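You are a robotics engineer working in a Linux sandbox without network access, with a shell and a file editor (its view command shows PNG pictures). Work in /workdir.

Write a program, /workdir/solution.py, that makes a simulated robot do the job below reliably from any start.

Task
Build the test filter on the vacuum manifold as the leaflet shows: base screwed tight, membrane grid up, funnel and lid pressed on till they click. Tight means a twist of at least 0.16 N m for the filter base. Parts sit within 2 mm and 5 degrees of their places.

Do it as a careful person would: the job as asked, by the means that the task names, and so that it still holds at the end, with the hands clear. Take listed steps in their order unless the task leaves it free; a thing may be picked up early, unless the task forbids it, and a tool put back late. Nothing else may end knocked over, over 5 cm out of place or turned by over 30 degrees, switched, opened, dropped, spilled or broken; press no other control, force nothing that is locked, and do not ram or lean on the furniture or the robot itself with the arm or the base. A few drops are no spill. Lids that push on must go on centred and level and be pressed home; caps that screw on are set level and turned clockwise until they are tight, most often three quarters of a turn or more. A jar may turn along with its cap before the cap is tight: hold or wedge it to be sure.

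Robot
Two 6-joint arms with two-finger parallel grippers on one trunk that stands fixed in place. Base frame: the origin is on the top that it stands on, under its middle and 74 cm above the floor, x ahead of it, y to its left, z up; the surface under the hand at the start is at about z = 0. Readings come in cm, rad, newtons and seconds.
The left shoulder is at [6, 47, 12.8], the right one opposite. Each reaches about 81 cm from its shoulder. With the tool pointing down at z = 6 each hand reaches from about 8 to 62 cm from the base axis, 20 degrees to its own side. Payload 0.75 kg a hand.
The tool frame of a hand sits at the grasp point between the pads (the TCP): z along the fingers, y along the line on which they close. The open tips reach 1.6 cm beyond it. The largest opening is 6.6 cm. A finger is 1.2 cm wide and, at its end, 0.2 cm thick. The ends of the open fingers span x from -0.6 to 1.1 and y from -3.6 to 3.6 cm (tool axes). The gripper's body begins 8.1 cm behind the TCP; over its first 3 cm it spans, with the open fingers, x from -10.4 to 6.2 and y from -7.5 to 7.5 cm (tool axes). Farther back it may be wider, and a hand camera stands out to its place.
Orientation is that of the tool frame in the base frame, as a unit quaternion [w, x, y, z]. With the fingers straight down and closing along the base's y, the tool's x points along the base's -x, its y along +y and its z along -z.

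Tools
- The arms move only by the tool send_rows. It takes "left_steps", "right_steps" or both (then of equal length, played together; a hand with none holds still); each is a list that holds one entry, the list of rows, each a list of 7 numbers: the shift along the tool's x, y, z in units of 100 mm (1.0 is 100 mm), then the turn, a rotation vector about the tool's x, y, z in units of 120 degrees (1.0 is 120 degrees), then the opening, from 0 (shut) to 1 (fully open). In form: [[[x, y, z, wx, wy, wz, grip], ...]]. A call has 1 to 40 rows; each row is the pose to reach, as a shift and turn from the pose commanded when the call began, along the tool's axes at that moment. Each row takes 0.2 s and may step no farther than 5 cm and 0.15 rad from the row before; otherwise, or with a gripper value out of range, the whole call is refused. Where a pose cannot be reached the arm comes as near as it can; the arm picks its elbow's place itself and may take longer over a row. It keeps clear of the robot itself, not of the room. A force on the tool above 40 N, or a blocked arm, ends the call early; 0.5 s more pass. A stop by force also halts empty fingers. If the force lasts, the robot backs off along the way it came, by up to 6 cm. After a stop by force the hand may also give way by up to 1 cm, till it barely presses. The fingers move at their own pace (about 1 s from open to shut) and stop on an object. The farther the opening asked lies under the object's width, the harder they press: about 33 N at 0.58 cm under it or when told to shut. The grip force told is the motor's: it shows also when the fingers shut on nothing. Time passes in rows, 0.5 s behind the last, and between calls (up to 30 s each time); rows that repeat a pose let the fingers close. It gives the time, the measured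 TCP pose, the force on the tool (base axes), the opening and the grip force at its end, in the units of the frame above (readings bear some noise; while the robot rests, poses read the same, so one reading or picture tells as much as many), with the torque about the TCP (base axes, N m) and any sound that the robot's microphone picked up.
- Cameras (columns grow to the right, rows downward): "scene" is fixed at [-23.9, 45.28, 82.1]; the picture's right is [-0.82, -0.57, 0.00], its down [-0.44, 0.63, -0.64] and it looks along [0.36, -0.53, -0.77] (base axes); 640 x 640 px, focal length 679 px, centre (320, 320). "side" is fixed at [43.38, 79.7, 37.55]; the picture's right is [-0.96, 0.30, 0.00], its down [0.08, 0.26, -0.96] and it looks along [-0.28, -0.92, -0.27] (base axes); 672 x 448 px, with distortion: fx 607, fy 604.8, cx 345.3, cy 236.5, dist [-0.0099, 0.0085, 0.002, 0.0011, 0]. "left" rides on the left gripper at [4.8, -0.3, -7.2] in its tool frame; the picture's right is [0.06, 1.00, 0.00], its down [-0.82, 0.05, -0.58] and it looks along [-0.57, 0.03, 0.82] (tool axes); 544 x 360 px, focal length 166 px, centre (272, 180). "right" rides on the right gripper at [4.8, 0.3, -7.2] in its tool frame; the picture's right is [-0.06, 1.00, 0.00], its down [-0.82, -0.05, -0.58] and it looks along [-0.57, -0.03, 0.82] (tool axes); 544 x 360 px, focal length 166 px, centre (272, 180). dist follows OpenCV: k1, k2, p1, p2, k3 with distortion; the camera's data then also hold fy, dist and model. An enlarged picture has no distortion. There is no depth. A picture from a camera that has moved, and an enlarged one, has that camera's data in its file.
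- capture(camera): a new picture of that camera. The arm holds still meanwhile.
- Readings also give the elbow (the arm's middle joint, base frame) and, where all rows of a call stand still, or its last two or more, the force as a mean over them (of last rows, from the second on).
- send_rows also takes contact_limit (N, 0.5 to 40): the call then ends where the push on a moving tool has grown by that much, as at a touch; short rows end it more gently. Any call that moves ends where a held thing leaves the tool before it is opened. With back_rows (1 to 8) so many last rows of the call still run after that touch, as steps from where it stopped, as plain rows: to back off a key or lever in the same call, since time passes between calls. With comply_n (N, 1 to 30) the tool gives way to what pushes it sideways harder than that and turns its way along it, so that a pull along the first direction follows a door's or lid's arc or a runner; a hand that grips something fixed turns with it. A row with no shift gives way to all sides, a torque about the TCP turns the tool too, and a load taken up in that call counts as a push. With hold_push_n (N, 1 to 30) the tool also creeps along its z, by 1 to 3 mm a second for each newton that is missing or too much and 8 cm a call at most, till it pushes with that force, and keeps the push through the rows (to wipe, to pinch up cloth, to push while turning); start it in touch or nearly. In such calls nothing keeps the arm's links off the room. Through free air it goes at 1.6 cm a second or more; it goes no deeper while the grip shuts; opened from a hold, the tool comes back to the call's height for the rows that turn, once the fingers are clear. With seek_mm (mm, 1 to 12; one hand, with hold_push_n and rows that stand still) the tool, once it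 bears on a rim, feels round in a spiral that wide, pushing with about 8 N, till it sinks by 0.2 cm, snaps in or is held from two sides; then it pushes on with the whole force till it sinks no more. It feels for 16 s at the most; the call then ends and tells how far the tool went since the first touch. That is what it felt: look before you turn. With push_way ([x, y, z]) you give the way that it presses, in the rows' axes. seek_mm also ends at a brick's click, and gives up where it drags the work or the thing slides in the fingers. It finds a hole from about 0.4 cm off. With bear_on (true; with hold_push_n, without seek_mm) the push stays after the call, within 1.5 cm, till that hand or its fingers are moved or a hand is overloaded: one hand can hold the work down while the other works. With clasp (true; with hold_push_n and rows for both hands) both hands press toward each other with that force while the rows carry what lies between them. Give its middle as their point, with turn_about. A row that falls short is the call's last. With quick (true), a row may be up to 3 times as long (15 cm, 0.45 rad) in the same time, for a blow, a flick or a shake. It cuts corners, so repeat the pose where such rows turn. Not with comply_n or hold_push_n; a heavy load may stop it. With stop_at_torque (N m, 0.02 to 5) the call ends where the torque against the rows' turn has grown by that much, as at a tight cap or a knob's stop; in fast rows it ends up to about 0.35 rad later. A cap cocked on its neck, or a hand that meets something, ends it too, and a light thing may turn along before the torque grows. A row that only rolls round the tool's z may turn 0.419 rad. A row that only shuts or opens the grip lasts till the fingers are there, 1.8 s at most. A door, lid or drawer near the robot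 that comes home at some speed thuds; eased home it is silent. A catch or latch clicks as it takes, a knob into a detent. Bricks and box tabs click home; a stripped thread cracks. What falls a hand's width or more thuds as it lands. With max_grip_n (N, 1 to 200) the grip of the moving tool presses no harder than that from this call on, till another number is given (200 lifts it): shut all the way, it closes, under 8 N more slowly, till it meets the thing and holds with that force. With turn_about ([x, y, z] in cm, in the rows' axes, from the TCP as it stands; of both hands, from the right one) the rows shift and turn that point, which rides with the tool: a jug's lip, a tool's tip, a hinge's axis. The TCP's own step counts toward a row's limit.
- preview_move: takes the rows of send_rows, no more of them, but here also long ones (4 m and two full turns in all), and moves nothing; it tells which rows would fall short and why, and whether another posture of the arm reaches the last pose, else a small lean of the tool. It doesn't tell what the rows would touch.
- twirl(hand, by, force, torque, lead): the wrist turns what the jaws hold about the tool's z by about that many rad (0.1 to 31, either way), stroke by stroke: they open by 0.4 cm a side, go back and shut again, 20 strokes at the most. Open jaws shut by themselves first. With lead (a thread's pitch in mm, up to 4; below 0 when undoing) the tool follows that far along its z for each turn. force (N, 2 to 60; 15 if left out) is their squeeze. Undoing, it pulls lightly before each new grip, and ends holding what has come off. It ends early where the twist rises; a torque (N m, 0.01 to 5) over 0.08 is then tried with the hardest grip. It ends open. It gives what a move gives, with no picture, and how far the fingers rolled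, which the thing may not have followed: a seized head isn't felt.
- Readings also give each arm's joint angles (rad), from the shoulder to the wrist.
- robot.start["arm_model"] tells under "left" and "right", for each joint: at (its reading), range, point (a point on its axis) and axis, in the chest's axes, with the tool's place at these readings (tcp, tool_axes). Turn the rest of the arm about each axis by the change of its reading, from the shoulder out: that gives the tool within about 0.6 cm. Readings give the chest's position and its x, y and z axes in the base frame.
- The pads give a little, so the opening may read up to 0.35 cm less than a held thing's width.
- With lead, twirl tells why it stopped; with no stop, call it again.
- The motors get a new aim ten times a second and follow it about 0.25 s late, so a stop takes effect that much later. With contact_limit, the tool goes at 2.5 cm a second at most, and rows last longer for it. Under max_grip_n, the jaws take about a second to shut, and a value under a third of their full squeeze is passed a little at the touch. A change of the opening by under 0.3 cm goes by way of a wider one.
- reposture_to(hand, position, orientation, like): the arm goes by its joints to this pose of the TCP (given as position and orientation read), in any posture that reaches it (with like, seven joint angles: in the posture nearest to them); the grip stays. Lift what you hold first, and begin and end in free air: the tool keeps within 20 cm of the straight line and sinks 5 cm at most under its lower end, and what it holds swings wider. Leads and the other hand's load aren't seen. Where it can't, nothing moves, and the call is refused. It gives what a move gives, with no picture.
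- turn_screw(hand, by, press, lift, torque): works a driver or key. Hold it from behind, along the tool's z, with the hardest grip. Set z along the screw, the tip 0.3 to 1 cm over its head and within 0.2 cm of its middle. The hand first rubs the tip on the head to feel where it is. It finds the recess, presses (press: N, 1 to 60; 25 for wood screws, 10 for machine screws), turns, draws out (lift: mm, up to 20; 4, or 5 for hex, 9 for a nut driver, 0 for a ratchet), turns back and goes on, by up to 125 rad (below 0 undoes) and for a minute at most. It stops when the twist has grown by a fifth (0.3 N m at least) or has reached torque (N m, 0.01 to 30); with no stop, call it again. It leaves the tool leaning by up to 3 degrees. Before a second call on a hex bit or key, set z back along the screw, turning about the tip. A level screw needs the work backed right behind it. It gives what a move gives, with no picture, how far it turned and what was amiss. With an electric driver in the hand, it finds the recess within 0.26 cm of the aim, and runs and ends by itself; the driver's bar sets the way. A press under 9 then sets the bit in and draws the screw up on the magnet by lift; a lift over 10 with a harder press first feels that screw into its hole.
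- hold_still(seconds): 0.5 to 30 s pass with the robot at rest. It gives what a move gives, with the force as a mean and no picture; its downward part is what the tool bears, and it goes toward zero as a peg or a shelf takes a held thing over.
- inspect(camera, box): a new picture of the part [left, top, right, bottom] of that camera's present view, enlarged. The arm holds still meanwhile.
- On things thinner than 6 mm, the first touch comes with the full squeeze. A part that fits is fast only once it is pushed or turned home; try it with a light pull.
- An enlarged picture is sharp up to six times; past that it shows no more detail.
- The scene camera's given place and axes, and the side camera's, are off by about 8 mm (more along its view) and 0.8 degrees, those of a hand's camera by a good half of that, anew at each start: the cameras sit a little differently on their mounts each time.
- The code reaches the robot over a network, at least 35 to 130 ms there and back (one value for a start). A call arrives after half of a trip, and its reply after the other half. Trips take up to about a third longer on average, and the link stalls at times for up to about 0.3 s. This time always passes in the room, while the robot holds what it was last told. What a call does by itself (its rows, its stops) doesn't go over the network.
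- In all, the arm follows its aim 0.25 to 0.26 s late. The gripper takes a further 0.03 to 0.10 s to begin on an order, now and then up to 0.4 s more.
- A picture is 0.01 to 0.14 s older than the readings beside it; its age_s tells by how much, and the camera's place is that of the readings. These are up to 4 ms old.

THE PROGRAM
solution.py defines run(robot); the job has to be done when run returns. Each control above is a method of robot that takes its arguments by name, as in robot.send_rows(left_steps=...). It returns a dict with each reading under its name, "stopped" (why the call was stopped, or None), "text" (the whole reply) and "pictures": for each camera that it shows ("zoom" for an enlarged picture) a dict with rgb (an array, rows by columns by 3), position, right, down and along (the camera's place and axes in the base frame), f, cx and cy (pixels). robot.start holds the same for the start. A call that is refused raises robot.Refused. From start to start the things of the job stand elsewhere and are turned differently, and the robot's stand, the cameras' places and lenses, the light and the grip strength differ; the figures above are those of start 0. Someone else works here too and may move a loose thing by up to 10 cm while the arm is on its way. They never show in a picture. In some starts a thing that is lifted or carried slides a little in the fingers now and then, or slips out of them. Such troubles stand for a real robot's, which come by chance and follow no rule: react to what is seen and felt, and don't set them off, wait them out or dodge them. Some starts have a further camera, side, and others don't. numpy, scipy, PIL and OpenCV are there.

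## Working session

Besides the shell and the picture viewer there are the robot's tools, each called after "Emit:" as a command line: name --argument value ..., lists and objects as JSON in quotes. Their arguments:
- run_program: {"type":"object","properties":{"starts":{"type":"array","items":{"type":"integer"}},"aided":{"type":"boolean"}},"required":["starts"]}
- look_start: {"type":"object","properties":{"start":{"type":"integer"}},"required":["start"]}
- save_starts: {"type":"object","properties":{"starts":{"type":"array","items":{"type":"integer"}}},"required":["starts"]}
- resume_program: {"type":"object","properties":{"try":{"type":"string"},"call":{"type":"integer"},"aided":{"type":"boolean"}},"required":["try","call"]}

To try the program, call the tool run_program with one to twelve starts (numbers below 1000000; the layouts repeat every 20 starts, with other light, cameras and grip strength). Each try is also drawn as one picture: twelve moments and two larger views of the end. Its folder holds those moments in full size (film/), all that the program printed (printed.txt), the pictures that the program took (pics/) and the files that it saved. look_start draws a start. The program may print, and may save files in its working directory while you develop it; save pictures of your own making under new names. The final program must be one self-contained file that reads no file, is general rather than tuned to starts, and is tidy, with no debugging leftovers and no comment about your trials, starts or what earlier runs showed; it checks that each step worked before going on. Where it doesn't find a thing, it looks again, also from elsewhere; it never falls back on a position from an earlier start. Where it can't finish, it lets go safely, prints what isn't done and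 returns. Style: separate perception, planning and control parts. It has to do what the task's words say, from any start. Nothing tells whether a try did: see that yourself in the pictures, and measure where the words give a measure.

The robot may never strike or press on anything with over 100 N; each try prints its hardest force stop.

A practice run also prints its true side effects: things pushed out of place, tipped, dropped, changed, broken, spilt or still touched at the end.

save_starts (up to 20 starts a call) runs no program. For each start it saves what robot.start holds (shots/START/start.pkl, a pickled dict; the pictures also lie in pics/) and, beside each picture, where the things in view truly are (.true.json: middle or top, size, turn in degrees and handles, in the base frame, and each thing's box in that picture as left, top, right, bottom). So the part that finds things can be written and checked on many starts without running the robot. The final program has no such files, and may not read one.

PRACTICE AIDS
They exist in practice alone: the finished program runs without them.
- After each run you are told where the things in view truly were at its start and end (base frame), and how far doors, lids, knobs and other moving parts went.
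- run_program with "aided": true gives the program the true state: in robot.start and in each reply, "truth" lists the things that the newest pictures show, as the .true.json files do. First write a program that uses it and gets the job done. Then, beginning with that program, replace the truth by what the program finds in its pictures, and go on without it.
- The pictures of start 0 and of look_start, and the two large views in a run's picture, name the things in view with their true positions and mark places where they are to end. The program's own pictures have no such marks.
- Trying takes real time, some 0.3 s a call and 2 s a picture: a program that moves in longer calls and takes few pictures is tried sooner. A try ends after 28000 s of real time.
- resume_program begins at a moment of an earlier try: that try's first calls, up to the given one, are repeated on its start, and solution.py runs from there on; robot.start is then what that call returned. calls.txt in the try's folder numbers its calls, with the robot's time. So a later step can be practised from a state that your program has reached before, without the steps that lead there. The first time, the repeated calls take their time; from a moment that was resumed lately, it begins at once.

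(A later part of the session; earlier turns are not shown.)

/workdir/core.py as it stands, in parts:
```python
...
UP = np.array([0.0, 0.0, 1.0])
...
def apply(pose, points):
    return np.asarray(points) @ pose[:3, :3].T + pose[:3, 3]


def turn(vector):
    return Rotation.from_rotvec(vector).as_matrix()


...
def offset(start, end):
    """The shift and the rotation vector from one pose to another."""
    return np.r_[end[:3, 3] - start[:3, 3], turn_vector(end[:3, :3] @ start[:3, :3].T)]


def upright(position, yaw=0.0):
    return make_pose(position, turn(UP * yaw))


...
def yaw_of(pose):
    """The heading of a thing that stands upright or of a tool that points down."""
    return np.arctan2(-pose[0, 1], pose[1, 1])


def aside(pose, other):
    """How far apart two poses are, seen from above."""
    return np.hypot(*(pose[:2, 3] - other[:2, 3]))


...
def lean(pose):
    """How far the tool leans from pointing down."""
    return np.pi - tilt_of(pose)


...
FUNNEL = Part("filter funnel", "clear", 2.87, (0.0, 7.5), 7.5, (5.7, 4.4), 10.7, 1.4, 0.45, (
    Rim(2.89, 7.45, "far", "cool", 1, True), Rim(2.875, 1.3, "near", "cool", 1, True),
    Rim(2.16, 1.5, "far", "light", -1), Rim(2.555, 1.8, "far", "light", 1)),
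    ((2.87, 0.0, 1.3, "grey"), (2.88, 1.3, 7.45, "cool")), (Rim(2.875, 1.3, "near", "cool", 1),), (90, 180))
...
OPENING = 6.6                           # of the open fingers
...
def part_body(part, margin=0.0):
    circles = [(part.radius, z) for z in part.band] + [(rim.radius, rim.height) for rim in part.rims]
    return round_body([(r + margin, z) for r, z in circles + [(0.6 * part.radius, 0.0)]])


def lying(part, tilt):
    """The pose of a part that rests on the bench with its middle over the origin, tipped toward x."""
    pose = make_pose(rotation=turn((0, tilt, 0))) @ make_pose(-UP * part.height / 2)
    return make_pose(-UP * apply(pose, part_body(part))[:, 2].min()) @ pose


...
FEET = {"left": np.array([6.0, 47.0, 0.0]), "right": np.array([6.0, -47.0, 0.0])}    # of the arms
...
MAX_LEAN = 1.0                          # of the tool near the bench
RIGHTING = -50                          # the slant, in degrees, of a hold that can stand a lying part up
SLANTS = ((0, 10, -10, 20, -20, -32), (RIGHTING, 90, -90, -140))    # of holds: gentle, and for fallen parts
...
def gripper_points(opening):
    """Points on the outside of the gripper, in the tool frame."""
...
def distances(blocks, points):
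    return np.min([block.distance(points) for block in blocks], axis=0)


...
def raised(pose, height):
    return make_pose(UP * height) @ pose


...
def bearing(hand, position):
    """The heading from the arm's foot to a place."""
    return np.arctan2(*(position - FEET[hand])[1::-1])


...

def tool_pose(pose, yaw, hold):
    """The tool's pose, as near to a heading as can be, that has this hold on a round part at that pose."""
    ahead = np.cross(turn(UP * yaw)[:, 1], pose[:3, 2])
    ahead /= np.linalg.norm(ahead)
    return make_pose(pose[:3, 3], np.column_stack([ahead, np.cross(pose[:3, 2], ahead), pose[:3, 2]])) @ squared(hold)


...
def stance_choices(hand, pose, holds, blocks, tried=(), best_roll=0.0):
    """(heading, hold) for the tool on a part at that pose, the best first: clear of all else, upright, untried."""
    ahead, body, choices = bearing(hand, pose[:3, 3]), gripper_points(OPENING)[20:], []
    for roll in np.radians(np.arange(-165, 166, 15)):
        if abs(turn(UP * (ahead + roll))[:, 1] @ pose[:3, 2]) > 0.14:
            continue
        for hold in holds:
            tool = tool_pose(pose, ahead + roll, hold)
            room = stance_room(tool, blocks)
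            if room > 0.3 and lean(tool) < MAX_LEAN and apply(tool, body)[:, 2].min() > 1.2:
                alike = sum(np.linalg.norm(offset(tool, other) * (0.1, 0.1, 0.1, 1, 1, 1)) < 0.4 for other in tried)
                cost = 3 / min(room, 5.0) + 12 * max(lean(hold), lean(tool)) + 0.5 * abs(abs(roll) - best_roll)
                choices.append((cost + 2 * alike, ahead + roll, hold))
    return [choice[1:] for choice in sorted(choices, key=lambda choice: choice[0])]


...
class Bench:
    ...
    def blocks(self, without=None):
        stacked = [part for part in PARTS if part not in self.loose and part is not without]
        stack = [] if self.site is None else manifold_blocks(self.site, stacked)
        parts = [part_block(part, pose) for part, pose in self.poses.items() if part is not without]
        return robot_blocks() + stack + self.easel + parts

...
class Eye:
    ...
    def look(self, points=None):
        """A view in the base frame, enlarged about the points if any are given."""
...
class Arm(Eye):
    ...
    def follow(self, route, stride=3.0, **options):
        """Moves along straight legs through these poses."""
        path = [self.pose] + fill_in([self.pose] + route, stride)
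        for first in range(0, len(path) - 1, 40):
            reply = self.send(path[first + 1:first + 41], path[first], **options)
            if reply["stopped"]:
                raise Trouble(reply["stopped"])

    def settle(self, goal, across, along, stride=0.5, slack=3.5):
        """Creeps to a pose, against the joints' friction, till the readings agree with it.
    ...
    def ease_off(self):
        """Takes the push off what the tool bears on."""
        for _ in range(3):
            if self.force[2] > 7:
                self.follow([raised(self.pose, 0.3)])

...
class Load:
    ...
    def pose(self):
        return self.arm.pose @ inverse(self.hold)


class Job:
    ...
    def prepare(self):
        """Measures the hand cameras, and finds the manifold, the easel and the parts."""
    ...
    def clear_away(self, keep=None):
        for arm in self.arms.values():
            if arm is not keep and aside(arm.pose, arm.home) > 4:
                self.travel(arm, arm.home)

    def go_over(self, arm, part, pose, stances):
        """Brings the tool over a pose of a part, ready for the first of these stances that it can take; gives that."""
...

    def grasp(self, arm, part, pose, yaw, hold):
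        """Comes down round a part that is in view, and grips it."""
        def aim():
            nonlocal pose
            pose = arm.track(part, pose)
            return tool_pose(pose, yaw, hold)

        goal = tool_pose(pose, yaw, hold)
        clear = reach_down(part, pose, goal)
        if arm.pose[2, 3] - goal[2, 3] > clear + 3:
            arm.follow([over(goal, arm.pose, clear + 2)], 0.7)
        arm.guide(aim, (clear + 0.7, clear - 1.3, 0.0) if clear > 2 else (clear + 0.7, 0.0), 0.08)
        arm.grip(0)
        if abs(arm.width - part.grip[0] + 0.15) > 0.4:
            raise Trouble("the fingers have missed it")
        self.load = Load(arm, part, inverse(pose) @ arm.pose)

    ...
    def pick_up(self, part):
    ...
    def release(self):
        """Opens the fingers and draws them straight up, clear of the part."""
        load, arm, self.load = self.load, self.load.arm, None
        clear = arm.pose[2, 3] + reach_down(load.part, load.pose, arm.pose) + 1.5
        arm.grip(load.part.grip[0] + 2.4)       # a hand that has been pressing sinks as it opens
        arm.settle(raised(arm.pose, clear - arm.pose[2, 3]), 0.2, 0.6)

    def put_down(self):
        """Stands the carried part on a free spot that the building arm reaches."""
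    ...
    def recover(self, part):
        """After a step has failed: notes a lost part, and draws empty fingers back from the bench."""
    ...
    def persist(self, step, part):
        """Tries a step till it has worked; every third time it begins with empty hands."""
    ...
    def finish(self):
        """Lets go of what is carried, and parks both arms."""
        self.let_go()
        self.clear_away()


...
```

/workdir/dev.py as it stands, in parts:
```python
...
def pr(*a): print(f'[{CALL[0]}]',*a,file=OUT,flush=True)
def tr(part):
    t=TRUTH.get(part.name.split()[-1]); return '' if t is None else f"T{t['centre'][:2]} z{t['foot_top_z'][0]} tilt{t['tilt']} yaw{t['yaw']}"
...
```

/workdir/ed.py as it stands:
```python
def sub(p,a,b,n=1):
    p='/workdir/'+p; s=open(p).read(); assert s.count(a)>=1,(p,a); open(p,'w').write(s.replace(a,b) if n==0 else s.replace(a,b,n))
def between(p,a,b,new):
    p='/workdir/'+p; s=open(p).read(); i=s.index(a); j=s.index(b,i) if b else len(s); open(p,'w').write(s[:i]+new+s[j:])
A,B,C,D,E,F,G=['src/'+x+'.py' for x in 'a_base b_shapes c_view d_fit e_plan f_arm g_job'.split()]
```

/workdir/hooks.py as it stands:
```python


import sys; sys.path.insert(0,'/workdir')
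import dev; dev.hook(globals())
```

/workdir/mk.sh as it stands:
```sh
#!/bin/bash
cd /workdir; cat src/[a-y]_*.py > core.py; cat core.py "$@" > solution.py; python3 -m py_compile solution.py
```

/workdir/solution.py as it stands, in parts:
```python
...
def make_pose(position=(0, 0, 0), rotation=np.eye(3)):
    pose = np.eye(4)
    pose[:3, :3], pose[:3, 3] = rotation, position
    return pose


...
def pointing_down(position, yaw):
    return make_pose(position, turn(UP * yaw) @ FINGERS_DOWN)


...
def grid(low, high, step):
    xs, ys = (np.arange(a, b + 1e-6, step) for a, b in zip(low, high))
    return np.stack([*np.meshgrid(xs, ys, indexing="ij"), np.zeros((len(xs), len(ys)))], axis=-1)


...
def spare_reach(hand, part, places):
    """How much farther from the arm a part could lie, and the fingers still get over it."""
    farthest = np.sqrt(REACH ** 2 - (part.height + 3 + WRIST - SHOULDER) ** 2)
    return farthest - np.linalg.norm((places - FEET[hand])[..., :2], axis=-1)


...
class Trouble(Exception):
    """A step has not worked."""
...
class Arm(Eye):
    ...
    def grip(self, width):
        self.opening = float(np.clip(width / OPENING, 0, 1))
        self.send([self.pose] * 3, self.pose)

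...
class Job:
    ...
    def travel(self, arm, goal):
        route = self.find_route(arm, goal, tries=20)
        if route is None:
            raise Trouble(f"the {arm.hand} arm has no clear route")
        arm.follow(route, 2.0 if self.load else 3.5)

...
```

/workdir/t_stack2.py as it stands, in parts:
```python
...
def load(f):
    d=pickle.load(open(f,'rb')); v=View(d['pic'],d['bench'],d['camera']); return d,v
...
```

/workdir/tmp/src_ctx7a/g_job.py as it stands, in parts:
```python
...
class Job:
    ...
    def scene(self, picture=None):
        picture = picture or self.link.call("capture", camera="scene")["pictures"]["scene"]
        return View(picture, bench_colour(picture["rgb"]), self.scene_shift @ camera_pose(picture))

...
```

```bash
cd /workdir; cp -r src tmp/src_v2; python3 - <<'E'
from ed import *
sub(E,'''def tool_pose(pose, yaw, hold):
    """The tool's pose, as near to a heading as can be, that has this hold on a round part at that pose."""
    ahead = np.cross(turn(UP * yaw)[:, 1], pose[:3, 2])
''','''def tool_pose(pose, yaw, hold, bank=0.0):
    """The tool's pose that has this hold on a round part at that pose, as near to a heading and a bank as can be."""
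    ahead = np.cross(turn(UP * yaw) @ (0, np.cos(bank), np.sin(bank)), pose[:3, 2])
''')
sub(E,'''    """(heading, hold) for the tool on a part at that pose, the best first: clear of all else, upright, untried."""
    ahead, body, choices = bearing(hand, pose[:3, 3]), gripper_points(OPENING)[20:], []
''','''    """Stances (heading, hold, bank) on a part at that pose, the best first: clear of all else, upright, untried."""
    ahead, body, choices = bearing(hand, pose[:3, 3]), gripper_points(OPENING)[20:], []
    banks = (0, BANK, -BANK) if abs(pose[2, 2]) < 0.3 else (0,)
''')
sub(E,'''        for hold in holds:
            tool = tool_pose(pose, ahead + roll, hold)
''','''        for hold, bank in product(holds, banks):
            tool = tool_pose(pose, ahead + roll, hold, bank)
''')
sub(E,"choices.append((cost + 2 * alike, ahead + roll, hold))","choices.append((cost + 2 * alike + 8 * abs(bank), ahead + roll, hold, bank))")
sub(E,'''RIGHTING = -50 ''','''BANK = 0.26                             # how far the tool may be turned about the axis of a part that lies
RIGHTING = -50 ''')
sub(G,"def grasp(self, arm, part, pose, yaw, hold):","def grasp(self, arm, part, pose, *stance):")
sub(G,'''            return tool_pose(pose, yaw, hold)

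        goal = tool_pose(pose, yaw, hold)
''','''            return tool_pose(pose, *stance)

        goal = tool_pose(pose, *stance)
''')
sub(G,"if arm is not keep and aside(arm.pose, arm.home) > 4:","if arm is not keep and np.linalg.norm(offset(arm.pose, arm.home)[:3]) > 4:")
E
cat exp10.py | head -80; grep -n "over" dev.py | cut -c1-260
```

```text
import sys; sys.path.insert(0,"/workdir")
import dev
# practice only: set the base on off-centre, and miss the funnel's first click
_guide=Arm.guide; _call=Link.call; _S={'n':0,'deaf':1}
def _g(self,aim,gaps,across):
    if across==0.05 and _S['n']==0:
        _S['n']=1; rng=np.random.default_rng(int(abs(self.pose[0,3])*1000)); a=rng.uniform(0,6.28); d=rng.uniform(.2,.33)*np.array([np.cos(a),np.sin(a),0]); dev.pr('EXP offset',d)
        return _guide(self,lambda:make_pose(d)@aim(),gaps,across)
    return _guide(self,aim,gaps,across)
Arm.guide=_g
def _c(self,name,**k):
    r=_call(self,name,**k)
    if self.snaps==1 and _S['deaf']: _S['deaf']=0; self.snaps=0; dev.pr('EXP deaf')
    return r
Link.call=_c
1:"""dev-only hooks: logs every call and saves every fit with an overlay"""
31:def overlay(G,view,cs,F,hidden):
44:        img=overlay(G,view,shape(G['apply'](G['inverse'](F.pose),view.camera[:3,3])),F,hidden); cv2.imwrite(name+'.jpg',img,[cv2.IMWRITE_JPEG_QUALITY,80])
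53:        img=overlay(G,view,G['solid_contours'](part,G['apply'](G['inverse'](F.pose),view.camera[:3,3])),F,hidden); cv2.imwrite(name+'.jpg',img,[cv2.IMWRITE_JPEG_QUALITY,80])
78:    wrap('Job','go_over',lambda s,r,n,arm,part,spot,*a:pr('over',arm.hand,spot[:3,3],r and 'yaw %.0f lean %.0f'%(np.degrees(r[0]),np.degrees(G['lean'](r[1]))),n,'calls'))
87:    for n in('regrip','stroke','put_down','set_on','recover','grasp','release','press_lid','refasten_funnel','finish'): wrap('Job',n,before=lambda s,*a,n=n,**k:pr(n))
```

```bash
cd /workdir; cat exp11.py; echo ------; cat exp9.py
```

```text
import sys; sys.path.insert(0,"/workdir")
import dev
# practice only: miss the funnel's first click; loosen the funnel before the lid is pressed
_call=Link.call; _S={'deaf':1,'loose':1}
def _c(self,name,**k):
    r=_call(self,name,**k)
    if self.snaps==1 and _S['deaf']: _S['deaf']=0; self.snaps=0; dev.pr('EXP deaf')
    return r
Link.call=_c
_install=Job.install
def _i(self,part):
    _install(self,part)
    if part is FUNNEL and _S['loose']:
        _S['loose']=0; arm=self.builder
        self.grasp(arm,part,self.find_on_stack(part),0,plain_hold(part)); p=arm.pose
        for k in range(12):
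            if self.link.snaps==0: break
            arm.follow([make_pose((0.15,0,0.1))@arm.pose])
        dev.pr('EXP loosened',k,self.link.snaps)
        arm.settle(raised(p,0.25),0.1,0.15,0.2); self.release(); self.find_on_stack(part)
Job.install=_i
------

import sys; sys.path.insert(0,"/workdir")
import dev
def run(robot):
    """practice only: drop a part from a height, then get a level hold again"""
    job = Job(robot); job.prepare(); rng = np.random.default_rng(int(abs(robot.start['pictures']['scene']['position'][0])*100))
    for part in (BASE, FUNNEL):
        try:
            job.persist(job.take, part)
            arm = job.load.arm
            spots = [s for s in grid((12,-22),(30,22),1.0).reshape(-1,3) if distances(job.bench.blocks(part), s) > 6 and spare_reach(arm.hand, part, s) > 8]
            spot = spots[rng.integers(len(spots))]
            job.travel(arm, pointing_down(spot + UP * 16, bearing(arm.hand, spot)))
            arm.follow([arm.pose @ make_pose(rotation=turn((0, rng.choice([-0.4,-0.7]), 0)))])
            arm.grip(OPENING); dev.pr('DROPPED', part.name, spot); c=dev.CALL[0]
            arm.follow([pointing_down(spot + UP * 20, bearing(arm.hand, spot))])
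            job.recover(part); fell=dev.tr(part)
            job.persist(job.take, part)
            dev.pr('RETAKEN', part.name, dev.tr(part)); print('retaken', part.name, fell, dev.CALL[0]-c)
            job.put_down(); job.bench.stops=[]
        except Trouble as t:
            print('FAILED', part.name, t); job.let_go()
    job.finish()
```

```bash
cd /workdir; cat > exp12.py <<'E'

import sys; sys.path.insert(0,"/workdir")
import dev
def _lay(job, kind, rng):
    global SLANTS
    keep=SLANTS; SLANTS=((RIGHTING,),)
    try:
        for k in range(3):
            try: job.pick_up(FUNNEL); break
            except Trouble as t: job.recover(FUNNEL)
    finally: SLANTS=keep
    arm=job.load.arm; b=job.bench; blocks=b.blocks(FUNNEL); side=np.sign(FEET[arm.hand][1])
    for trial in range(8):
        if kind=='foot':
            a=-side*rng.uniform(0.3,0.9); c=FEET[arm.hand]; r0=12.5; skew=rng.uniform(-.35,.35)
        elif kind=='pole':
            a=side*rng.uniform(0.3,1.4); c=np.zeros(3); r0=7.6; skew=rng.uniform(-.2,.2)
        else:
            a=rng.choice([0,np.pi]) if abs(np.sin(yaw_of(b.site)))>.7 else side*np.pi/2; c=b.site[:3,3]*(1,1,0)+(0,side*rng.uniform(0,4),0); r0=7.9; skew=0
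        for r in r0+np.arange(8)*0.4:
            spot=c+r*np.array([np.cos(a),np.sin(a),0])
            if distances(blocks,spot+UP*0.3)<2.9: continue
            for flip in (1,-1):
                pose=upright(spot,a+skew+flip*np.pi/2)@lying(FUNNEL,np.pi/2)
                if distances(blocks,apply(pose,part_body(FUNNEL))).min()<0.1: continue
                st=job.go_over(arm,FUNNEL,pose,stance_choices(arm.hand,pose,[job.load.hold],blocks)[:4])
                if st:
                    down=tool_pose(pose,*st); dev.pr('LAY',kind,r,spot,'bank',st[2])
                    arm.settle(raised(down,1.2),.3,.3,.8); arm.settle(raised(down,-1.5),.3,.1,.3,1.1); arm.ease_off()
                    b.loose.append(FUNNEL); b.poses[FUNNEL]=job.load.pose; job.release(); arm.follow([raised(arm.pose,4)]); job.clear_away(); job.scene.look()
                    return r,st[2]
    job.put_down(); return None
_grasp=Job.grasp
def _g(self,arm,part,pose,*st):
    dev.pr('STANCE',arm.hand,'yaw %.0f'%np.degrees(st[0]),'hold %.0f'%np.degrees(lean(st[1])),st[2:]); return _grasp(self,arm,part,pose,*st)
Job.grasp=_g
def run(robot):
    """practice only: lay the funnel against an obstacle, then get a level hold again"""
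    job = Job(robot); job.prepare(); rng = np.random.default_rng(int(abs(robot.start['pictures']['scene']['position'][0])*100))
    for kind in ('foot', rng.choice(['pole','manifold'])):
        try:
            got=_lay(job,kind,rng); fell=dev.tr(FUNNEL); c=dev.CALL[0]
            if got is None: print('not laid',kind); continue
            job.persist(job.take, FUNNEL)
            print('retaken',kind,np.round(got,2),fell,dev.CALL[0]-c)
            job.put_down(); job.bench.stops=[]
        except Trouble as t:
            print('FAILED',kind,t,dev.tr(FUNNEL)); break
    job.finish()
E
./mk.sh exp12.py hooks.py; awk 'length>120' core.py; cd /tmp/sm && python3 -c "import runpy; runpy.run_path('/workdir/solution.py')"
```

```text
(no output)
```

Emit:
run_program --starts '[280,282,284,288,289,292,294,296]' --aided true

```text
start 280: the program crashed; ended at 170 s after 168 calls; force stops 0; side effects: test funnel is still touched; picture: runs/045_start280/film.png
truly, at the start (base frame, cm): support disc middle [31.2, 22.0, 0.5], turned 89.0 degrees; membrane ring middle [16.1, -36.8, 0.5], turned -167.0 degrees; filter base middle [28.6, -19.3, 1.8], turned 140.0 degrees; filter funnel middle [28.5, 1.0, 3.8], turned 145.0 degrees; vented lid middle [10.1, 32.0, 1.3], turned 159.0 degrees; leaflet middle [51.2, -4.2, 13.3], turned -89.0 degrees
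truly, at the end (base frame, cm): support disc middle [31.2, 22.0, 0.5], turned 89.0 degrees; membrane ring middle [16.1, -36.8, 0.5], turned -167.0 degrees; filter base middle [28.6, -19.3, 1.8], turned 140.0 degrees; filter funnel middle [24.6, -26.8, 20.7], turned 20.0 degrees; vented lid middle [10.1, 32.0, 1.3], turned 159.0 degrees; leaflet middle [51.2, -4.2, 13.3], turned -89.0 degrees
Traceback (most recent call last):
  File "/workdir/dev.py", line 91, in run2
    try: run(Spy(robot))
         ~~~^^^^^^^^^^^^
  File "solution.py", line 1615, in run
    got=_lay(job,kind,rng); fell=dev.tr(FUNNEL); c=dev.CALL[0]
  File "solution.py", line 1582, in _lay
    try: job.pick_up(FUNNEL); break
         ~~~~~~~~~~~^^^^^^^^
  File "solution.py", line 1309, in pick_up
    bench.loose.remove(part)
    ~~~~~~~~~~~~~~~~~~^^^^^^
ValueError: list.remove(x): x not in list

start 282: the program crashed; ended at 165 s after 186 calls; force stops 0; side effects: none; picture: runs/045_start282/film.png
truly, at the start (base frame, cm): support disc middle [20.0, 6.1, 0.5], turned 104.0 degrees; membrane ring middle [8.5, 22.5, 0.5], turned 56.0 degrees; filter base middle [17.5, 21.3, 1.8], turned 28.0 degrees; filter funnel middle [7.7, -12.4, 3.8], turned -51.0 degrees; vented lid middle [22.4, -9.0, 1.3], turned 22.0 degrees
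truly, at the end (base frame, cm): support disc middle [20.0, 6.1, 0.5], turned 104.0 degrees; membrane ring middle [8.5, 22.5, 0.5], turned 56.0 degrees; filter base middle [17.5, 21.3, 1.8], turned 28.0 degrees; filter funnel middle [4.6, -8.3, 3.8], turned -52.0 degrees; vented lid middle [22.4, -9.0, 1.3], turned 22.0 degrees; leaflet middle [-18.1, -3.2, 13.3], turned 90.0 degrees
Traceback (most recent call last):
  File "/workdir/dev.py", line 91, in run2
    try: run(Spy(robot))
         ~~~^^^^^^^^^^^^
  File "solution.py", line 1615, in run
    got=_lay(job,kind,rng); fell=dev.tr(FUNNEL); c=dev.CALL[0]
  File "solution.py", line 1585, in _lay
    arm=job.load.arm; b=job.bench; blocks=b.blocks(FUNNEL); side=np.sign(FEET[arm.hand][1])
        ^^^^^^^^^^^^
AttributeError: 'NoneType' object has no attribute 'arm'

start 284: the program crashed; ended at 121 s after 151 calls; force stops 0; side effects: none; picture: runs/045_start284/film.png
truly, at the start (base frame, cm): support disc middle [24.1, 39.6, 0.5], turned -73.0 degrees; membrane ring middle [5.7, -9.3, 0.5], turned 128.0 degrees; filter base middle [20.1, -17.1, 1.8], turned -146.0 degrees; filter funnel middle [9.1, 12.6, 3.8], turned 50.0 degrees; vented lid middle [16.2, 28.8, 1.3], turned 50.0 degrees
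truly, at the end (base frame, cm): support disc middle [24.1, 39.6, 0.5], turned -73.0 degrees; membrane ring middle [5.7, -9.3, 0.5], turned 128.0 degrees; filter base middle [20.1, -17.1, 1.8], turned -146.0 degrees; filter funnel middle [9.1, 12.6, 3.8], turned 50.0 degrees; vented lid middle [16.2, 28.8, 1.3], turned 50.0 degrees; leaflet middle [41.8, -1.8, 13.3], turned -88.0 degrees
Traceback (most recent call last):
  File "/workdir/dev.py", line 91, in run2
    try: run(Spy(robot))
         ~~~^^^^^^^^^^^^
  File "solution.py", line 1615, in run
    got=_lay(job,kind,rng); fell=dev.tr(FUNNEL); c=dev.CALL[0]
  File "solution.py", line 1585, in _lay
    arm=job.load.arm; b=job.bench; blocks=b.blocks(FUNNEL); side=np.sign(FEET[arm.hand][1])
        ^^^^^^^^^^^^
AttributeError: 'NoneType' object has no attribute 'arm'

start 288: the program crashed; ended at 226 s after 267 calls; force stops 0; side effects: none; picture: runs/045_start288/film.png
truly, at the start (base frame, cm): support disc middle [7.1, -10.0, 0.5], turned 51.0 degrees; membrane ring middle [18.5, -21.1, 0.5], turned 75.0 degrees; filter base middle [29.5, -31.5, 1.8], turned -149.0 degrees; filter funnel middle [21.9, 22.3, 3.8], turned 18.0 degrees; vented lid middle [9.5, 14.9, 1.3], turned -28.0 degrees; leaflet middle [39.1, 2.0, 13.3], turned -88.0 degrees
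truly, at the end (base frame, cm): support disc middle [7.1, -10.0, 0.5], turned 51.0 degrees; membrane ring middle [18.5, -21.1, 0.5], turned 75.0 degrees; filter base middle [29.5, -31.5, 1.8], turned -149.0 degrees; filter funnel middle [21.9, 22.3, 3.8], turned 18.0 degrees; vented lid middle [9.5, 14.9, 1.3], turned -28.0 degrees; leaflet middle [39.1, 2.0, 13.3], turned -88.0 degrees
Traceback (most recent call last):
  File "/workdir/dev.py", line 91, in run2
    try: run(Spy(robot))
         ~~~^^^^^^^^^^^^
  File "solution.py", line 1615, in run
    got=_lay(job,kind,rng); fell=dev.tr(FUNNEL); c=dev.CALL[0]
  File "solution.py", line 1585, in _lay
    arm=job.load.arm; b=job.bench; blocks=b.blocks(FUNNEL); side=np.sign(FEET[arm.hand][1])
        ^^^^^^^^^^^^
AttributeError: 'NoneType' object has no attribute 'arm'

start 289: the program crashed; ended at 75 s after 93 calls; force stops 0; side effects: none; picture: runs/045_start289/film.png
truly, at the start (base frame, cm): support disc middle [9.4, -5.5, 0.5], turned -36.0 degrees; membrane ring middle [10.2, -17.2, 0.5], turned 62.0 degrees; filter base middle [2.4, -29.6, 1.8], turned -68.0 degrees; filter funnel middle [16.0, 29.9, 3.8], turned 58.0 degrees; vented lid middle [9.9, 5.3, 1.3], turned -101.0 degrees; leaflet middle [42.8, -15.9, 13.3], turned -90.0 degrees
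truly, at the end (base frame, cm): support disc middle [9.4, -5.5, 0.5], turned -36.0 degrees; membrane ring middle [10.2, -17.2, 0.5], turned 62.0 degrees; filter base middle [2.4, -29.6, 1.8], turned -68.0 degrees; filter funnel middle [16.0, 29.9, 3.8], turned 58.0 degrees; vented lid middle [9.9, 5.3, 1.3], turned -101.0 degrees; leaflet middle [42.8, -15.9, 13.3], turned -90.0 degrees
Traceback (most recent call last):
  File "/workdir/dev.py", line 91, in run2
    try: run(Spy(robot))
         ~~~^^^^^^^^^^^^
  File "solution.py", line 1615, in run
    got=_lay(job,kind,rng); fell=dev.tr(FUNNEL); c=dev.CALL[0]
  File "solution.py", line 1585, in _lay
    arm=job.load.arm; b=job.bench; blocks=b.blocks(FUNNEL); side=np.sign(FEET[arm.hand][1])
        ^^^^^^^^^^^^
AttributeError: 'NoneType' object has no attribute 'arm'

start 292: the program crashed; ended at 147 s after 171 calls; force stops 0; side effects: none; picture: runs/045_start292/film.png
truly, at the start (base frame, cm): support disc middle [31.0, 9.1, 0.5], turned 149.0 degrees; membrane ring middle [25.3, 23.0, 0.5], turned -76.0 degrees; filter base middle [22.5, 13.5, 1.8], turned 134.0 degrees; filter funnel middle [16.4, -8.6, 3.8], turned 64.0 degrees; vented lid middle [14.3, -21.5, 1.3], turned -28.0 degrees
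truly, at the end (base frame, cm): support disc middle [31.0, 9.1, 0.5], turned 149.0 degrees; membrane ring middle [25.3, 23.0, 0.5], turned -76.0 degrees; filter base middle [22.5, 13.5, 1.8], turned 134.0 degrees; filter funnel middle [16.4, -8.6, 3.8], turned 64.0 degrees; vented lid middle [14.3, -21.5, 1.3], turned -28.0 degrees; leaflet middle [-17.6, -3.5, 13.3], turned 93.0 degrees
Traceback (most recent call last):
  File "/workdir/dev.py", line 91, in run2
    try: run(Spy(robot))
         ~~~^^^^^^^^^^^^
  File "solution.py", line 1615, in run
    got=_lay(job,kind,rng); fell=dev.tr(FUNNEL); c=dev.CALL[0]
  File "solution.py", line 1585, in _lay
    arm=job.load.arm; b=job.bench; blocks=b.blocks(FUNNEL); side=np.sign(FEET[arm.hand][1])
        ^^^^^^^^^^^^
AttributeError: 'NoneType' object has no attribute 'arm'

start 294: the program crashed; ended at 81 s after 114 calls; force stops 0; side effects: none; picture: runs/045_start294/film.png
truly, at the start (base frame, cm): support disc middle [10.3, 6.3, 0.5], turned 103.0 degrees; membrane ring middle [18.9, -41.1, 0.5], turned -3.0 degrees; filter base middle [25.1, -23.9, 1.8], turned -106.0 degrees; filter funnel middle [11.9, 24.0, 3.8], turned -71.0 degrees; vented lid middle [22.7, 10.4, 1.3], turned -148.0 degrees; leaflet middle [46.3, -11.5, 13.3], turned -87.0 degrees
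truly, at the end (base frame, cm): support disc middle [10.3, 6.3, 0.5], turned 103.0 degrees; membrane ring middle [18.9, -41.1, 0.5], turned -3.0 degrees; filter base middle [25.1, -23.9, 1.8], turned -106.0 degrees; filter funnel middle [11.9, 24.0, 3.8], turned -71.0 degrees; vented lid middle [22.7, 10.4, 1.3], turned -148.0 degrees; leaflet middle [46.3, -11.5, 13.3], turned -87.0 degrees
Traceback (most recent call last):
  File "/workdir/dev.py", line 91, in run2
    try: run(Spy(robot))
         ~~~^^^^^^^^^^^^
  File "solution.py", line 1615, in run
    got=_lay(job,kind,rng); fell=dev.tr(FUNNEL); c=dev.CALL[0]
  File "solution.py", line 1585, in _lay
    arm=job.load.arm; b=job.bench; blocks=b.blocks(FUNNEL); side=np.sign(FEET[arm.hand][1])
        ^^^^^^^^^^^^
AttributeError: 'NoneType' object has no attribute 'arm'

start 296: the program crashed; ended at 58 s after 72 calls; force stops 0; side effects: none; picture: runs/045_start296/film.png
truly, at the start (base frame, cm): support disc middle [28.0, 10.9, 0.5], turned 34.0 degrees; membrane ring middle [18.6, -24.2, 0.5], turned 106.0 degrees; filter base middle [26.9, -33.6, 1.8], turned 145.0 degrees; filter funnel middle [7.0, -11.0, 3.8], turned -91.0 degrees; vented lid middle [11.2, 9.9, 1.3], turned 48.0 degrees; leaflet middle [43.9, -14.9, 13.3], turned -87.0 degrees
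truly, at the end (base frame, cm): support disc middle [28.0, 10.9, 0.5], turned 34.0 degrees; membrane ring middle [18.6, -24.2, 0.5], turned 106.0 degrees; filter base middle [26.9, -33.6, 1.8], turned 145.0 degrees; filter funnel middle [7.0, -11.0, 3.8], turned -91.0 degrees; vented lid middle [11.2, 9.9, 1.3], turned 48.0 degrees; leaflet middle [43.9, -14.9, 13.3], turned -87.0 degrees
Traceback (most recent call last):
  File "/workdir/dev.py", line 91, in run2
    try: run(Spy(robot))
         ~~~^^^^^^^^^^^^
  File "solution.py", line 1615, in run
    got=_lay(job,kind,rng); fell=dev.tr(FUNNEL); c=dev.CALL[0]
  File "solution.py", line 1585, in _lay
    arm=job.load.arm; b=job.bench; blocks=b.blocks(FUNNEL); side=np.sign(FEET[arm.hand][1])
        ^^^^^^^^^^^^
AttributeError: 'NoneType' object has no attribute 'arm'
```

```bash
cd /workdir; for s in 280 284 288 294 296; do echo == $s; grep -a "STANCE\|!!!\|over \|funnel_track\|funnel_measure\|preview" runs/045_start$s/log.txt | cut -c1-160 | uniq -f1 | head -12; done
```

```text
== 280
[34] over right [28.09  2.12  0.36] yaw 111 lean 50 2 calls
[46] over right [28.73 -8.06  2.01] yaw 135 lean 50 2 calls
[49] STANCE right yaw 135 hold 50 (0,)
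[51]    f025_funnel_track sup 0.49 n 80 pos [29.91 -6.77  0.6 ] d [ 0.03 -0.18 -0.07] tilt [ 2.  -0.5] T[30.1, -7.5] z0.0 tilt0 yaw145.0
[57]    f026_funnel_track sup 0.54 n 103 pos [29.96 -6.85  0.57] d [ 0.06 -0.07 -0.03] tilt [ 1.8 -0.7] T[30.1, -7.5] z0.0 tilt0 yaw145.0
[63]    f027_funnel_track sup 0.58 n 126 pos [29.93 -6.91  0.5 ] d [-0.03 -0.06 -0.07] tilt [ 1.8 -0.5] T[30.1, -7.5] z0.0 tilt0 yaw145.0
[65]    f028_funnel_track sup 0.56 n 127 pos [29.95 -6.91  0.5 ] d [ 0.02 -0.    0.  ] tilt [ 1.9 -0.6] T[30.1, -7.5] z0.0 tilt0 yaw145.0
[70]    f029_funnel_track sup 0.57 n 130 pos [29.94 -6.92  0.54] d [-0.01 -0.    0.04] tilt [ 2.  -0.7] T[30.1, -7.5] z0.0 tilt0 yaw145.0
[81]    f030_funnel_track sup 0.49 n 111 pos [29.92 -6.98  0.49] d [-0.02 -0.06 -0.05] tilt [ 1.9 -0.3] T[30.1, -7.5] z0.0 tilt0 yaw145.0
[89]    f031_funnel_track sup 0.48 n 108 pos [29.93 -7.    0.47] d [ 0.01 -0.01 -0.02] tilt [ 1.9 -0.4] T[30.1, -7.5] z0.0 tilt0 yaw145.0
[94]    f032_funnel_track sup 0.48 n 109 pos [29.88 -6.95  0.47] d [-0.05  0.05  0.  ] tilt [ 1.9 -0.2] T[30.1, -7.5] z0.0 tilt0 yaw145.0
[100]    f033_funnel_measure_hold sup 0.32 n 73 pos [28.85 -6.52  2.29] d [-0.99  0.52  0.14] tilt [1.5 0.1] T[29.9, -7.7] z1.7 tilt1 yaw146.0
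== 284
[67] over left [10.13 12.77 -0.19] yaw -23 lean 50 2 calls
[70] STANCE left yaw -23 hold 50 (0,)
[72]    f044_funnel_track sup 0.46 n 71 pos [ 9.57 12.28  0.26] d [-0.07  0.12 -0.02] tilt [-1.7 -0.5] T[9.1, 12.6] z0.0 tilt0 yaw50.0
[77]    f045_funnel_track sup 0.53 n 100 pos [ 9.51 12.33  0.23] d [-0.06  0.05 -0.03] tilt [-1.7 -0.2] T[9.1, 12.6] z0.0 tilt0 yaw50.0
[82]    f046_funnel_track sup 0.51 n 105 pos [ 9.51 12.43  0.22] d [-0.01  0.1  -0.01] tilt [-1.7 -0.3] T[9.1, 12.6] z0.0 tilt0 yaw50.0
[88]    f047_funnel_track sup 0.44 n 100 pos [ 9.47 12.52  0.27] d [-0.04  0.09  0.05] tilt [-1.6 -0.6] T[9.1, 12.6] z0.0 tilt0 yaw50.0
[88] !!! grasp it is not seen clearly
[112] over left [ 9.64 12.17  0.28] yaw -84 lean 50 2 calls
[150] over left [ 9.79 11.74 -0.99] yaw -84 lean 50 2 calls
== 288
[129] preview hort: row 9, 10, 11 (row 9: the arm can't take that pose from this posture; sh
[130] preview hort: row 8, 9, 10 (row 8: the arm can't take that pose from this posture; sho
[133] preview hort: row 9, 10, 11 (row 9: the arm can't take that pose from this posture; sh
[134] preview hort: row 8, 9, 10 (row 8: the arm can't take that pose from this posture; sho
[135] preview hort: row 9, 10, 11 (row 9: the arm can't take that pose from this posture; sh
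[136] preview hort: row 7, 8, 9 (row 7: the arm can't take that pose from this posture; shor
[138] over left [23.54 21.81 -0.92] yaw -70 lean 50 12 calls
[161] preview hort: row 8, 9 (row 8: the arm can't take that pose from this posture; short b
[162] preview hort: row 7, 8 (row 7: the arm can't take that pose from this posture; short b
[164] preview hort: row 8, 9 (row 8: the arm can't take that pose from this posture; short b
[166] preview hort: row 7, 8 (row 7: the arm can't take that pose from this posture; short b
[168] preview hort: row 8, 9 (row 8: the arm can't take that pose from this posture; short b
== 294
[39] preview hort: row 10 (row 10: the arm can't take that pose from this posture; short by
[42] over left [11.91 24.52  1.45] yaw -75 lean 50 6 calls
[61] preview hort: row 10, 11 (row 10: the arm can't take that pose from this posture; shor
[62] preview hort: row 9, 10 (row 9: the arm can't take that pose from this posture; short 
[68] preview hort: row 8, 9 (row 8: the arm can't take that pose from this posture; short b
[70] over left [12.11 24.43  0.79] yaw -90 lean 50 10 calls
[104] preview hort: row 8, 9 (row 8: the arm can't take that pose from this posture; short b
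[110] preview hort: row 7, 8 (row 7: the arm can't take that pose from this posture; short b
[111] preview hort: row 8, 9 (row 8: the arm can't take that pose from this posture; short b
[113] over left [11.43 22.98  0.16] yaw -62 lean 50 10 calls
== 296
[38] over right [  7.35 -11.63  -1.56] yaw 28 lean 50 2 calls
[53] over right [  7.21 -11.31  -1.17] yaw 88 lean 50 2 calls
[68] over right [  7.2  -11.28  -1.12] yaw 88 lean 50 2 calls
```

```bash
cd /workdir; python3 - <<'E'
s=open('exp12.py').read()
a=s.index('    global SLANTS'); b=s.index('    arm=job.load.arm; b=job.bench')
s=s[:a]+'''    part=FUNNEL
    for k in range(3):
        job.persist(job.take, part); arm=job.load.arm
        spots=[s for s in grid((14,-26),(30,26),1.0).reshape(-1,3) if distances(job.bench.blocks(part), s) > 6 and spare_reach(arm.hand, part, s) > 10]
        spots.sort(key=lambda s:-distances(job.bench.blocks(part), s)); spot=spots[rng.integers(min(8,len(spots)))]
        p=pointing_down(spot + UP * 9.5, bearing(arm.hand, spot)+np.pi/2*rng.choice([-1,1])); job.travel(arm, raised(p,3))
        arm.follow([p @ make_pose(rotation=turn((0, -0.95, 0)))]); arm.follow([raised(arm.pose,-2.5)])
        arm.grip(OPENING); arm.follow([raised(arm.pose,6)]); arm.follow([raised(p,10)]); job.recover(part)
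        for j in range(3):
            try:
                if not job.load: job.pick_up(part)
                break
            except Trouble as t: job.recover(part)
        if job.load and lean(job.load.hold)>0.7: break
    else: raise Trouble('harness')
'''+s[b:]
s=s.replace("def run(robot):","def _run(robot):")+'''
def run(robot):
    try: _run(robot)
    except Exception as e: print('CRASH',repr(e)); import traceback; traceback.print_exc(file=dev.OUT)
'''
open('exp12.py','w').write(s)
E
./mk.sh exp12.py hooks.py; cd /tmp/sm && python3 -c "import runpy; runpy.run_path('/workdir/solution.py')"
```

```text
(no output)
```

Emit:
run_program --starts '[280,282,284,288,292,296]' --aided true

```text
start 280: the program ran to its end; ended at 1053 s after 1062 calls; force stops 0; side effects: none; picture: runs/046_start280/film.png
truly, at the start (base frame, cm): support disc middle [31.2, 22.0, 0.5], turned 89.0 degrees; membrane ring middle [16.1, -36.8, 0.5], turned -167.0 degrees; filter base middle [28.6, -19.3, 1.8], turned 140.0 degrees; filter funnel middle [28.5, 1.0, 3.8], turned 145.0 degrees; vented lid middle [10.1, 32.0, 1.3], turned 159.0 degrees; leaflet middle [51.2, -4.2, 13.3], turned -89.0 degrees
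truly, at the end (base frame, cm): support disc middle [31.2, 22.0, 0.5], turned 89.0 degrees; membrane ring middle [16.1, -36.8, 0.5], turned -167.0 degrees; filter base middle [28.6, -19.3, 1.8], turned 140.0 degrees; filter funnel middle [6.1, -8.6, 2.9], turned -65.0 degrees; vented lid middle [10.1, 32.0, 1.3], turned 159.0 degrees
not laid foot
filter funnel: neither arm gets at it
filter funnel: neither arm gets at it
filter funnel: neither arm gets at it
filter funnel: neither arm gets at it
filter funnel: neither arm gets at it
filter funnel: neither arm gets at it
filter funnel: neither arm gets at it
filter funnel: neither arm gets at it
filter funnel: neither arm gets at it
FAILED pole the filter funnel could not be fitted T[6.1, -8.6] z-1.2 tilt90 yaw-65.0

start 282: the program ran to its end; ended at 671 s after 816 calls; force stops 0; side effects: none; picture: runs/046_start282/film.png
truly, at the start (base frame, cm): support disc middle [20.0, 6.1, 0.5], turned 104.0 degrees; membrane ring middle [8.5, 22.5, 0.5], turned 56.0 degrees; filter base middle [17.5, 21.3, 1.8], turned 28.0 degrees; filter funnel middle [7.7, -12.4, 3.8], turned -51.0 degrees; vented lid middle [22.4, -9.0, 1.3], turned 22.0 degrees
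truly, at the end (base frame, cm): support disc middle [20.0, 6.1, 0.5], turned 104.0 degrees; membrane ring middle [8.5, 22.5, 0.5], turned 56.0 degrees; filter base middle [17.5, 21.3, 1.8], turned 28.0 degrees; filter funnel middle [32.2, 29.5, 3.8], turned 135.0 degrees; vented lid middle [22.4, -9.0, 1.3], turned 22.0 degrees
filter funnel: it is not where it was seen
filter funnel: it is not where it was seen
filter funnel: it is not where it was seen
filter funnel: it is not where it was seen
filter funnel: it is not where it was seen
filter funnel: neither arm gets at it
retaken foot [13.7   0.26] T[22.9, 41.2] z-0.5 tilt90 yaw-20.0 197
not laid pole
CRASH Trouble('the left arm has no clear route')

start 284: the program ran to its end; ended at 408 s after 614 calls; force stops 0; side effects: none; picture: runs/046_start284/film.png
truly, at the start (base frame, cm): support disc middle [24.1, 39.6, 0.5], turned -73.0 degrees; membrane ring middle [5.7, -9.3, 0.5], turned 128.0 degrees; filter base middle [20.1, -17.1, 1.8], turned -146.0 degrees; filter funnel middle [9.1, 12.6, 3.8], turned 50.0 degrees; vented lid middle [16.2, 28.8, 1.3], turned 50.0 degrees
truly, at the end (base frame, cm): support disc middle [24.1, 39.6, 0.5], turned -73.0 degrees; membrane ring middle [5.7, -9.3, 0.5], turned 128.0 degrees; filter base middle [20.1, -17.1, 1.8], turned -146.0 degrees; filter funnel middle [18.8, 39.8, 2.8], turned 141.0 degrees; vented lid middle [16.2, 28.8, 1.3], turned 50.0 degrees
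filter funnel: neither arm gets at it
filter funnel: neither arm gets at it
filter funnel: neither arm gets at it
filter funnel: neither arm gets at it
filter funnel: neither arm gets at it
filter funnel: neither arm gets at it
filter funnel: it is not where it was seen
filter funnel: neither arm gets at it
filter funnel: neither arm gets at it
FAILED foot the filter funnel could not be fitted T[18.8, 39.8] z-0.6 tilt90 yaw141.0

start 288: the program ran to its end; ended at 191 s after 243 calls; force stops 0; side effects: test funnel is still touched; picture: runs/046_start288/film.png
truly, at the start (base frame, cm): support disc middle [7.1, -10.0, 0.5], turned 51.0 degrees; membrane ring middle [18.5, -21.1, 0.5], turned 75.0 degrees; filter base middle [29.5, -31.5, 1.8], turned -149.0 degrees; filter funnel middle [21.9, 22.3, 3.8], turned 18.0 degrees; vented lid middle [9.5, 14.9, 1.3], turned -28.0 degrees; leaflet middle [39.1, 2.0, 13.3], turned -88.0 degrees
truly, at the end (base frame, cm): support disc middle [7.1, -10.0, 0.5], turned 51.0 degrees; membrane ring middle [18.5, -21.1, 0.5], turned 75.0 degrees; filter base middle [29.5, -31.5, 1.8], turned -149.0 degrees; filter funnel middle [7.7, 6.5, 5.7], turned -43.0 degrees; vented lid middle [9.5, 14.9, 1.3], turned -28.0 degrees; leaflet middle [39.1, 2.0, 13.3], turned -88.0 degrees
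CRASH ValueError('high <= 0')

start 292: the program ran to its end; ended at 581 s after 807 calls; force stops 0; side effects: none; picture: runs/046_start292/film.png
truly, at the start (base frame, cm): support disc middle [31.0, 9.1, 0.5], turned 149.0 degrees; membrane ring middle [25.3, 23.0, 0.5], turned -76.0 degrees; filter base middle [22.5, 13.5, 1.8], turned 134.0 degrees; filter funnel middle [16.4, -8.6, 3.8], turned 64.0 degrees; vented lid middle [14.3, -21.5, 1.3], turned -28.0 degrees
truly, at the end (base frame, cm): support disc middle [31.0, 9.1, 0.5], turned 149.0 degrees; membrane ring middle [25.3, 23.0, 0.5], turned -76.0 degrees; filter base middle [22.5, 13.5, 1.8], turned 134.0 degrees; filter funnel middle [17.9, 38.8, 2.9], turned -36.0 degrees; vented lid middle [14.3, -21.5, 1.3], turned -28.0 degrees
filter funnel: neither arm gets at it
filter funnel: neither arm gets at it
filter funnel: neither arm gets at it
filter funnel: neither arm gets at it
filter funnel: neither arm gets at it
filter funnel: neither arm gets at it
filter funnel: neither arm gets at it
filter funnel: neither arm gets at it
filter funnel: neither arm gets at it
FAILED foot the filter funnel could not be fitted T[17.9, 38.8] z-0.3 tilt90 yaw-36.0

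start 296: the program ran to its end; ended at 339 s after 538 calls; force stops 0; side effects: none; picture: runs/046_start296/film.png
truly, at the start (base frame, cm): support disc middle [28.0, 10.9, 0.5], turned 34.0 degrees; membrane ring middle [18.6, -24.2, 0.5], turned 106.0 degrees; filter base middle [26.9, -33.6, 1.8], turned 145.0 degrees; filter funnel middle [7.0, -11.0, 3.8], turned -91.0 degrees; vented lid middle [11.2, 9.9, 1.3], turned 48.0 degrees; leaflet middle [43.9, -14.9, 13.3], turned -87.0 degrees
truly, at the end (base frame, cm): support disc middle [28.0, 10.9, 0.5], turned 34.0 degrees; membrane ring middle [18.4, -24.5, 0.5], turned 105.0 degrees; filter base middle [26.9, -33.6, 1.8], turned 145.0 degrees; filter funnel middle [17.6, -37.9, 2.9], turned -137.0 degrees; vented lid middle [11.2, 9.9, 1.3], turned 48.0 degrees; leaflet middle [43.9, -14.9, 13.3], turned -87.0 degrees
filter funnel: it is not where it was seen
filter funnel: neither arm gets at it
filter funnel: neither arm gets at it
filter funnel: neither arm gets at it
filter funnel: neither arm gets at it
filter funnel: neither arm gets at it
filter funnel: neither arm gets at it
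filter funnel: neither arm gets at it
filter funnel: neither arm gets at it
FAILED foot the filter funnel could not be fitted T[17.6, -37.9] z-0.7 tilt90 yaw-137.0
```

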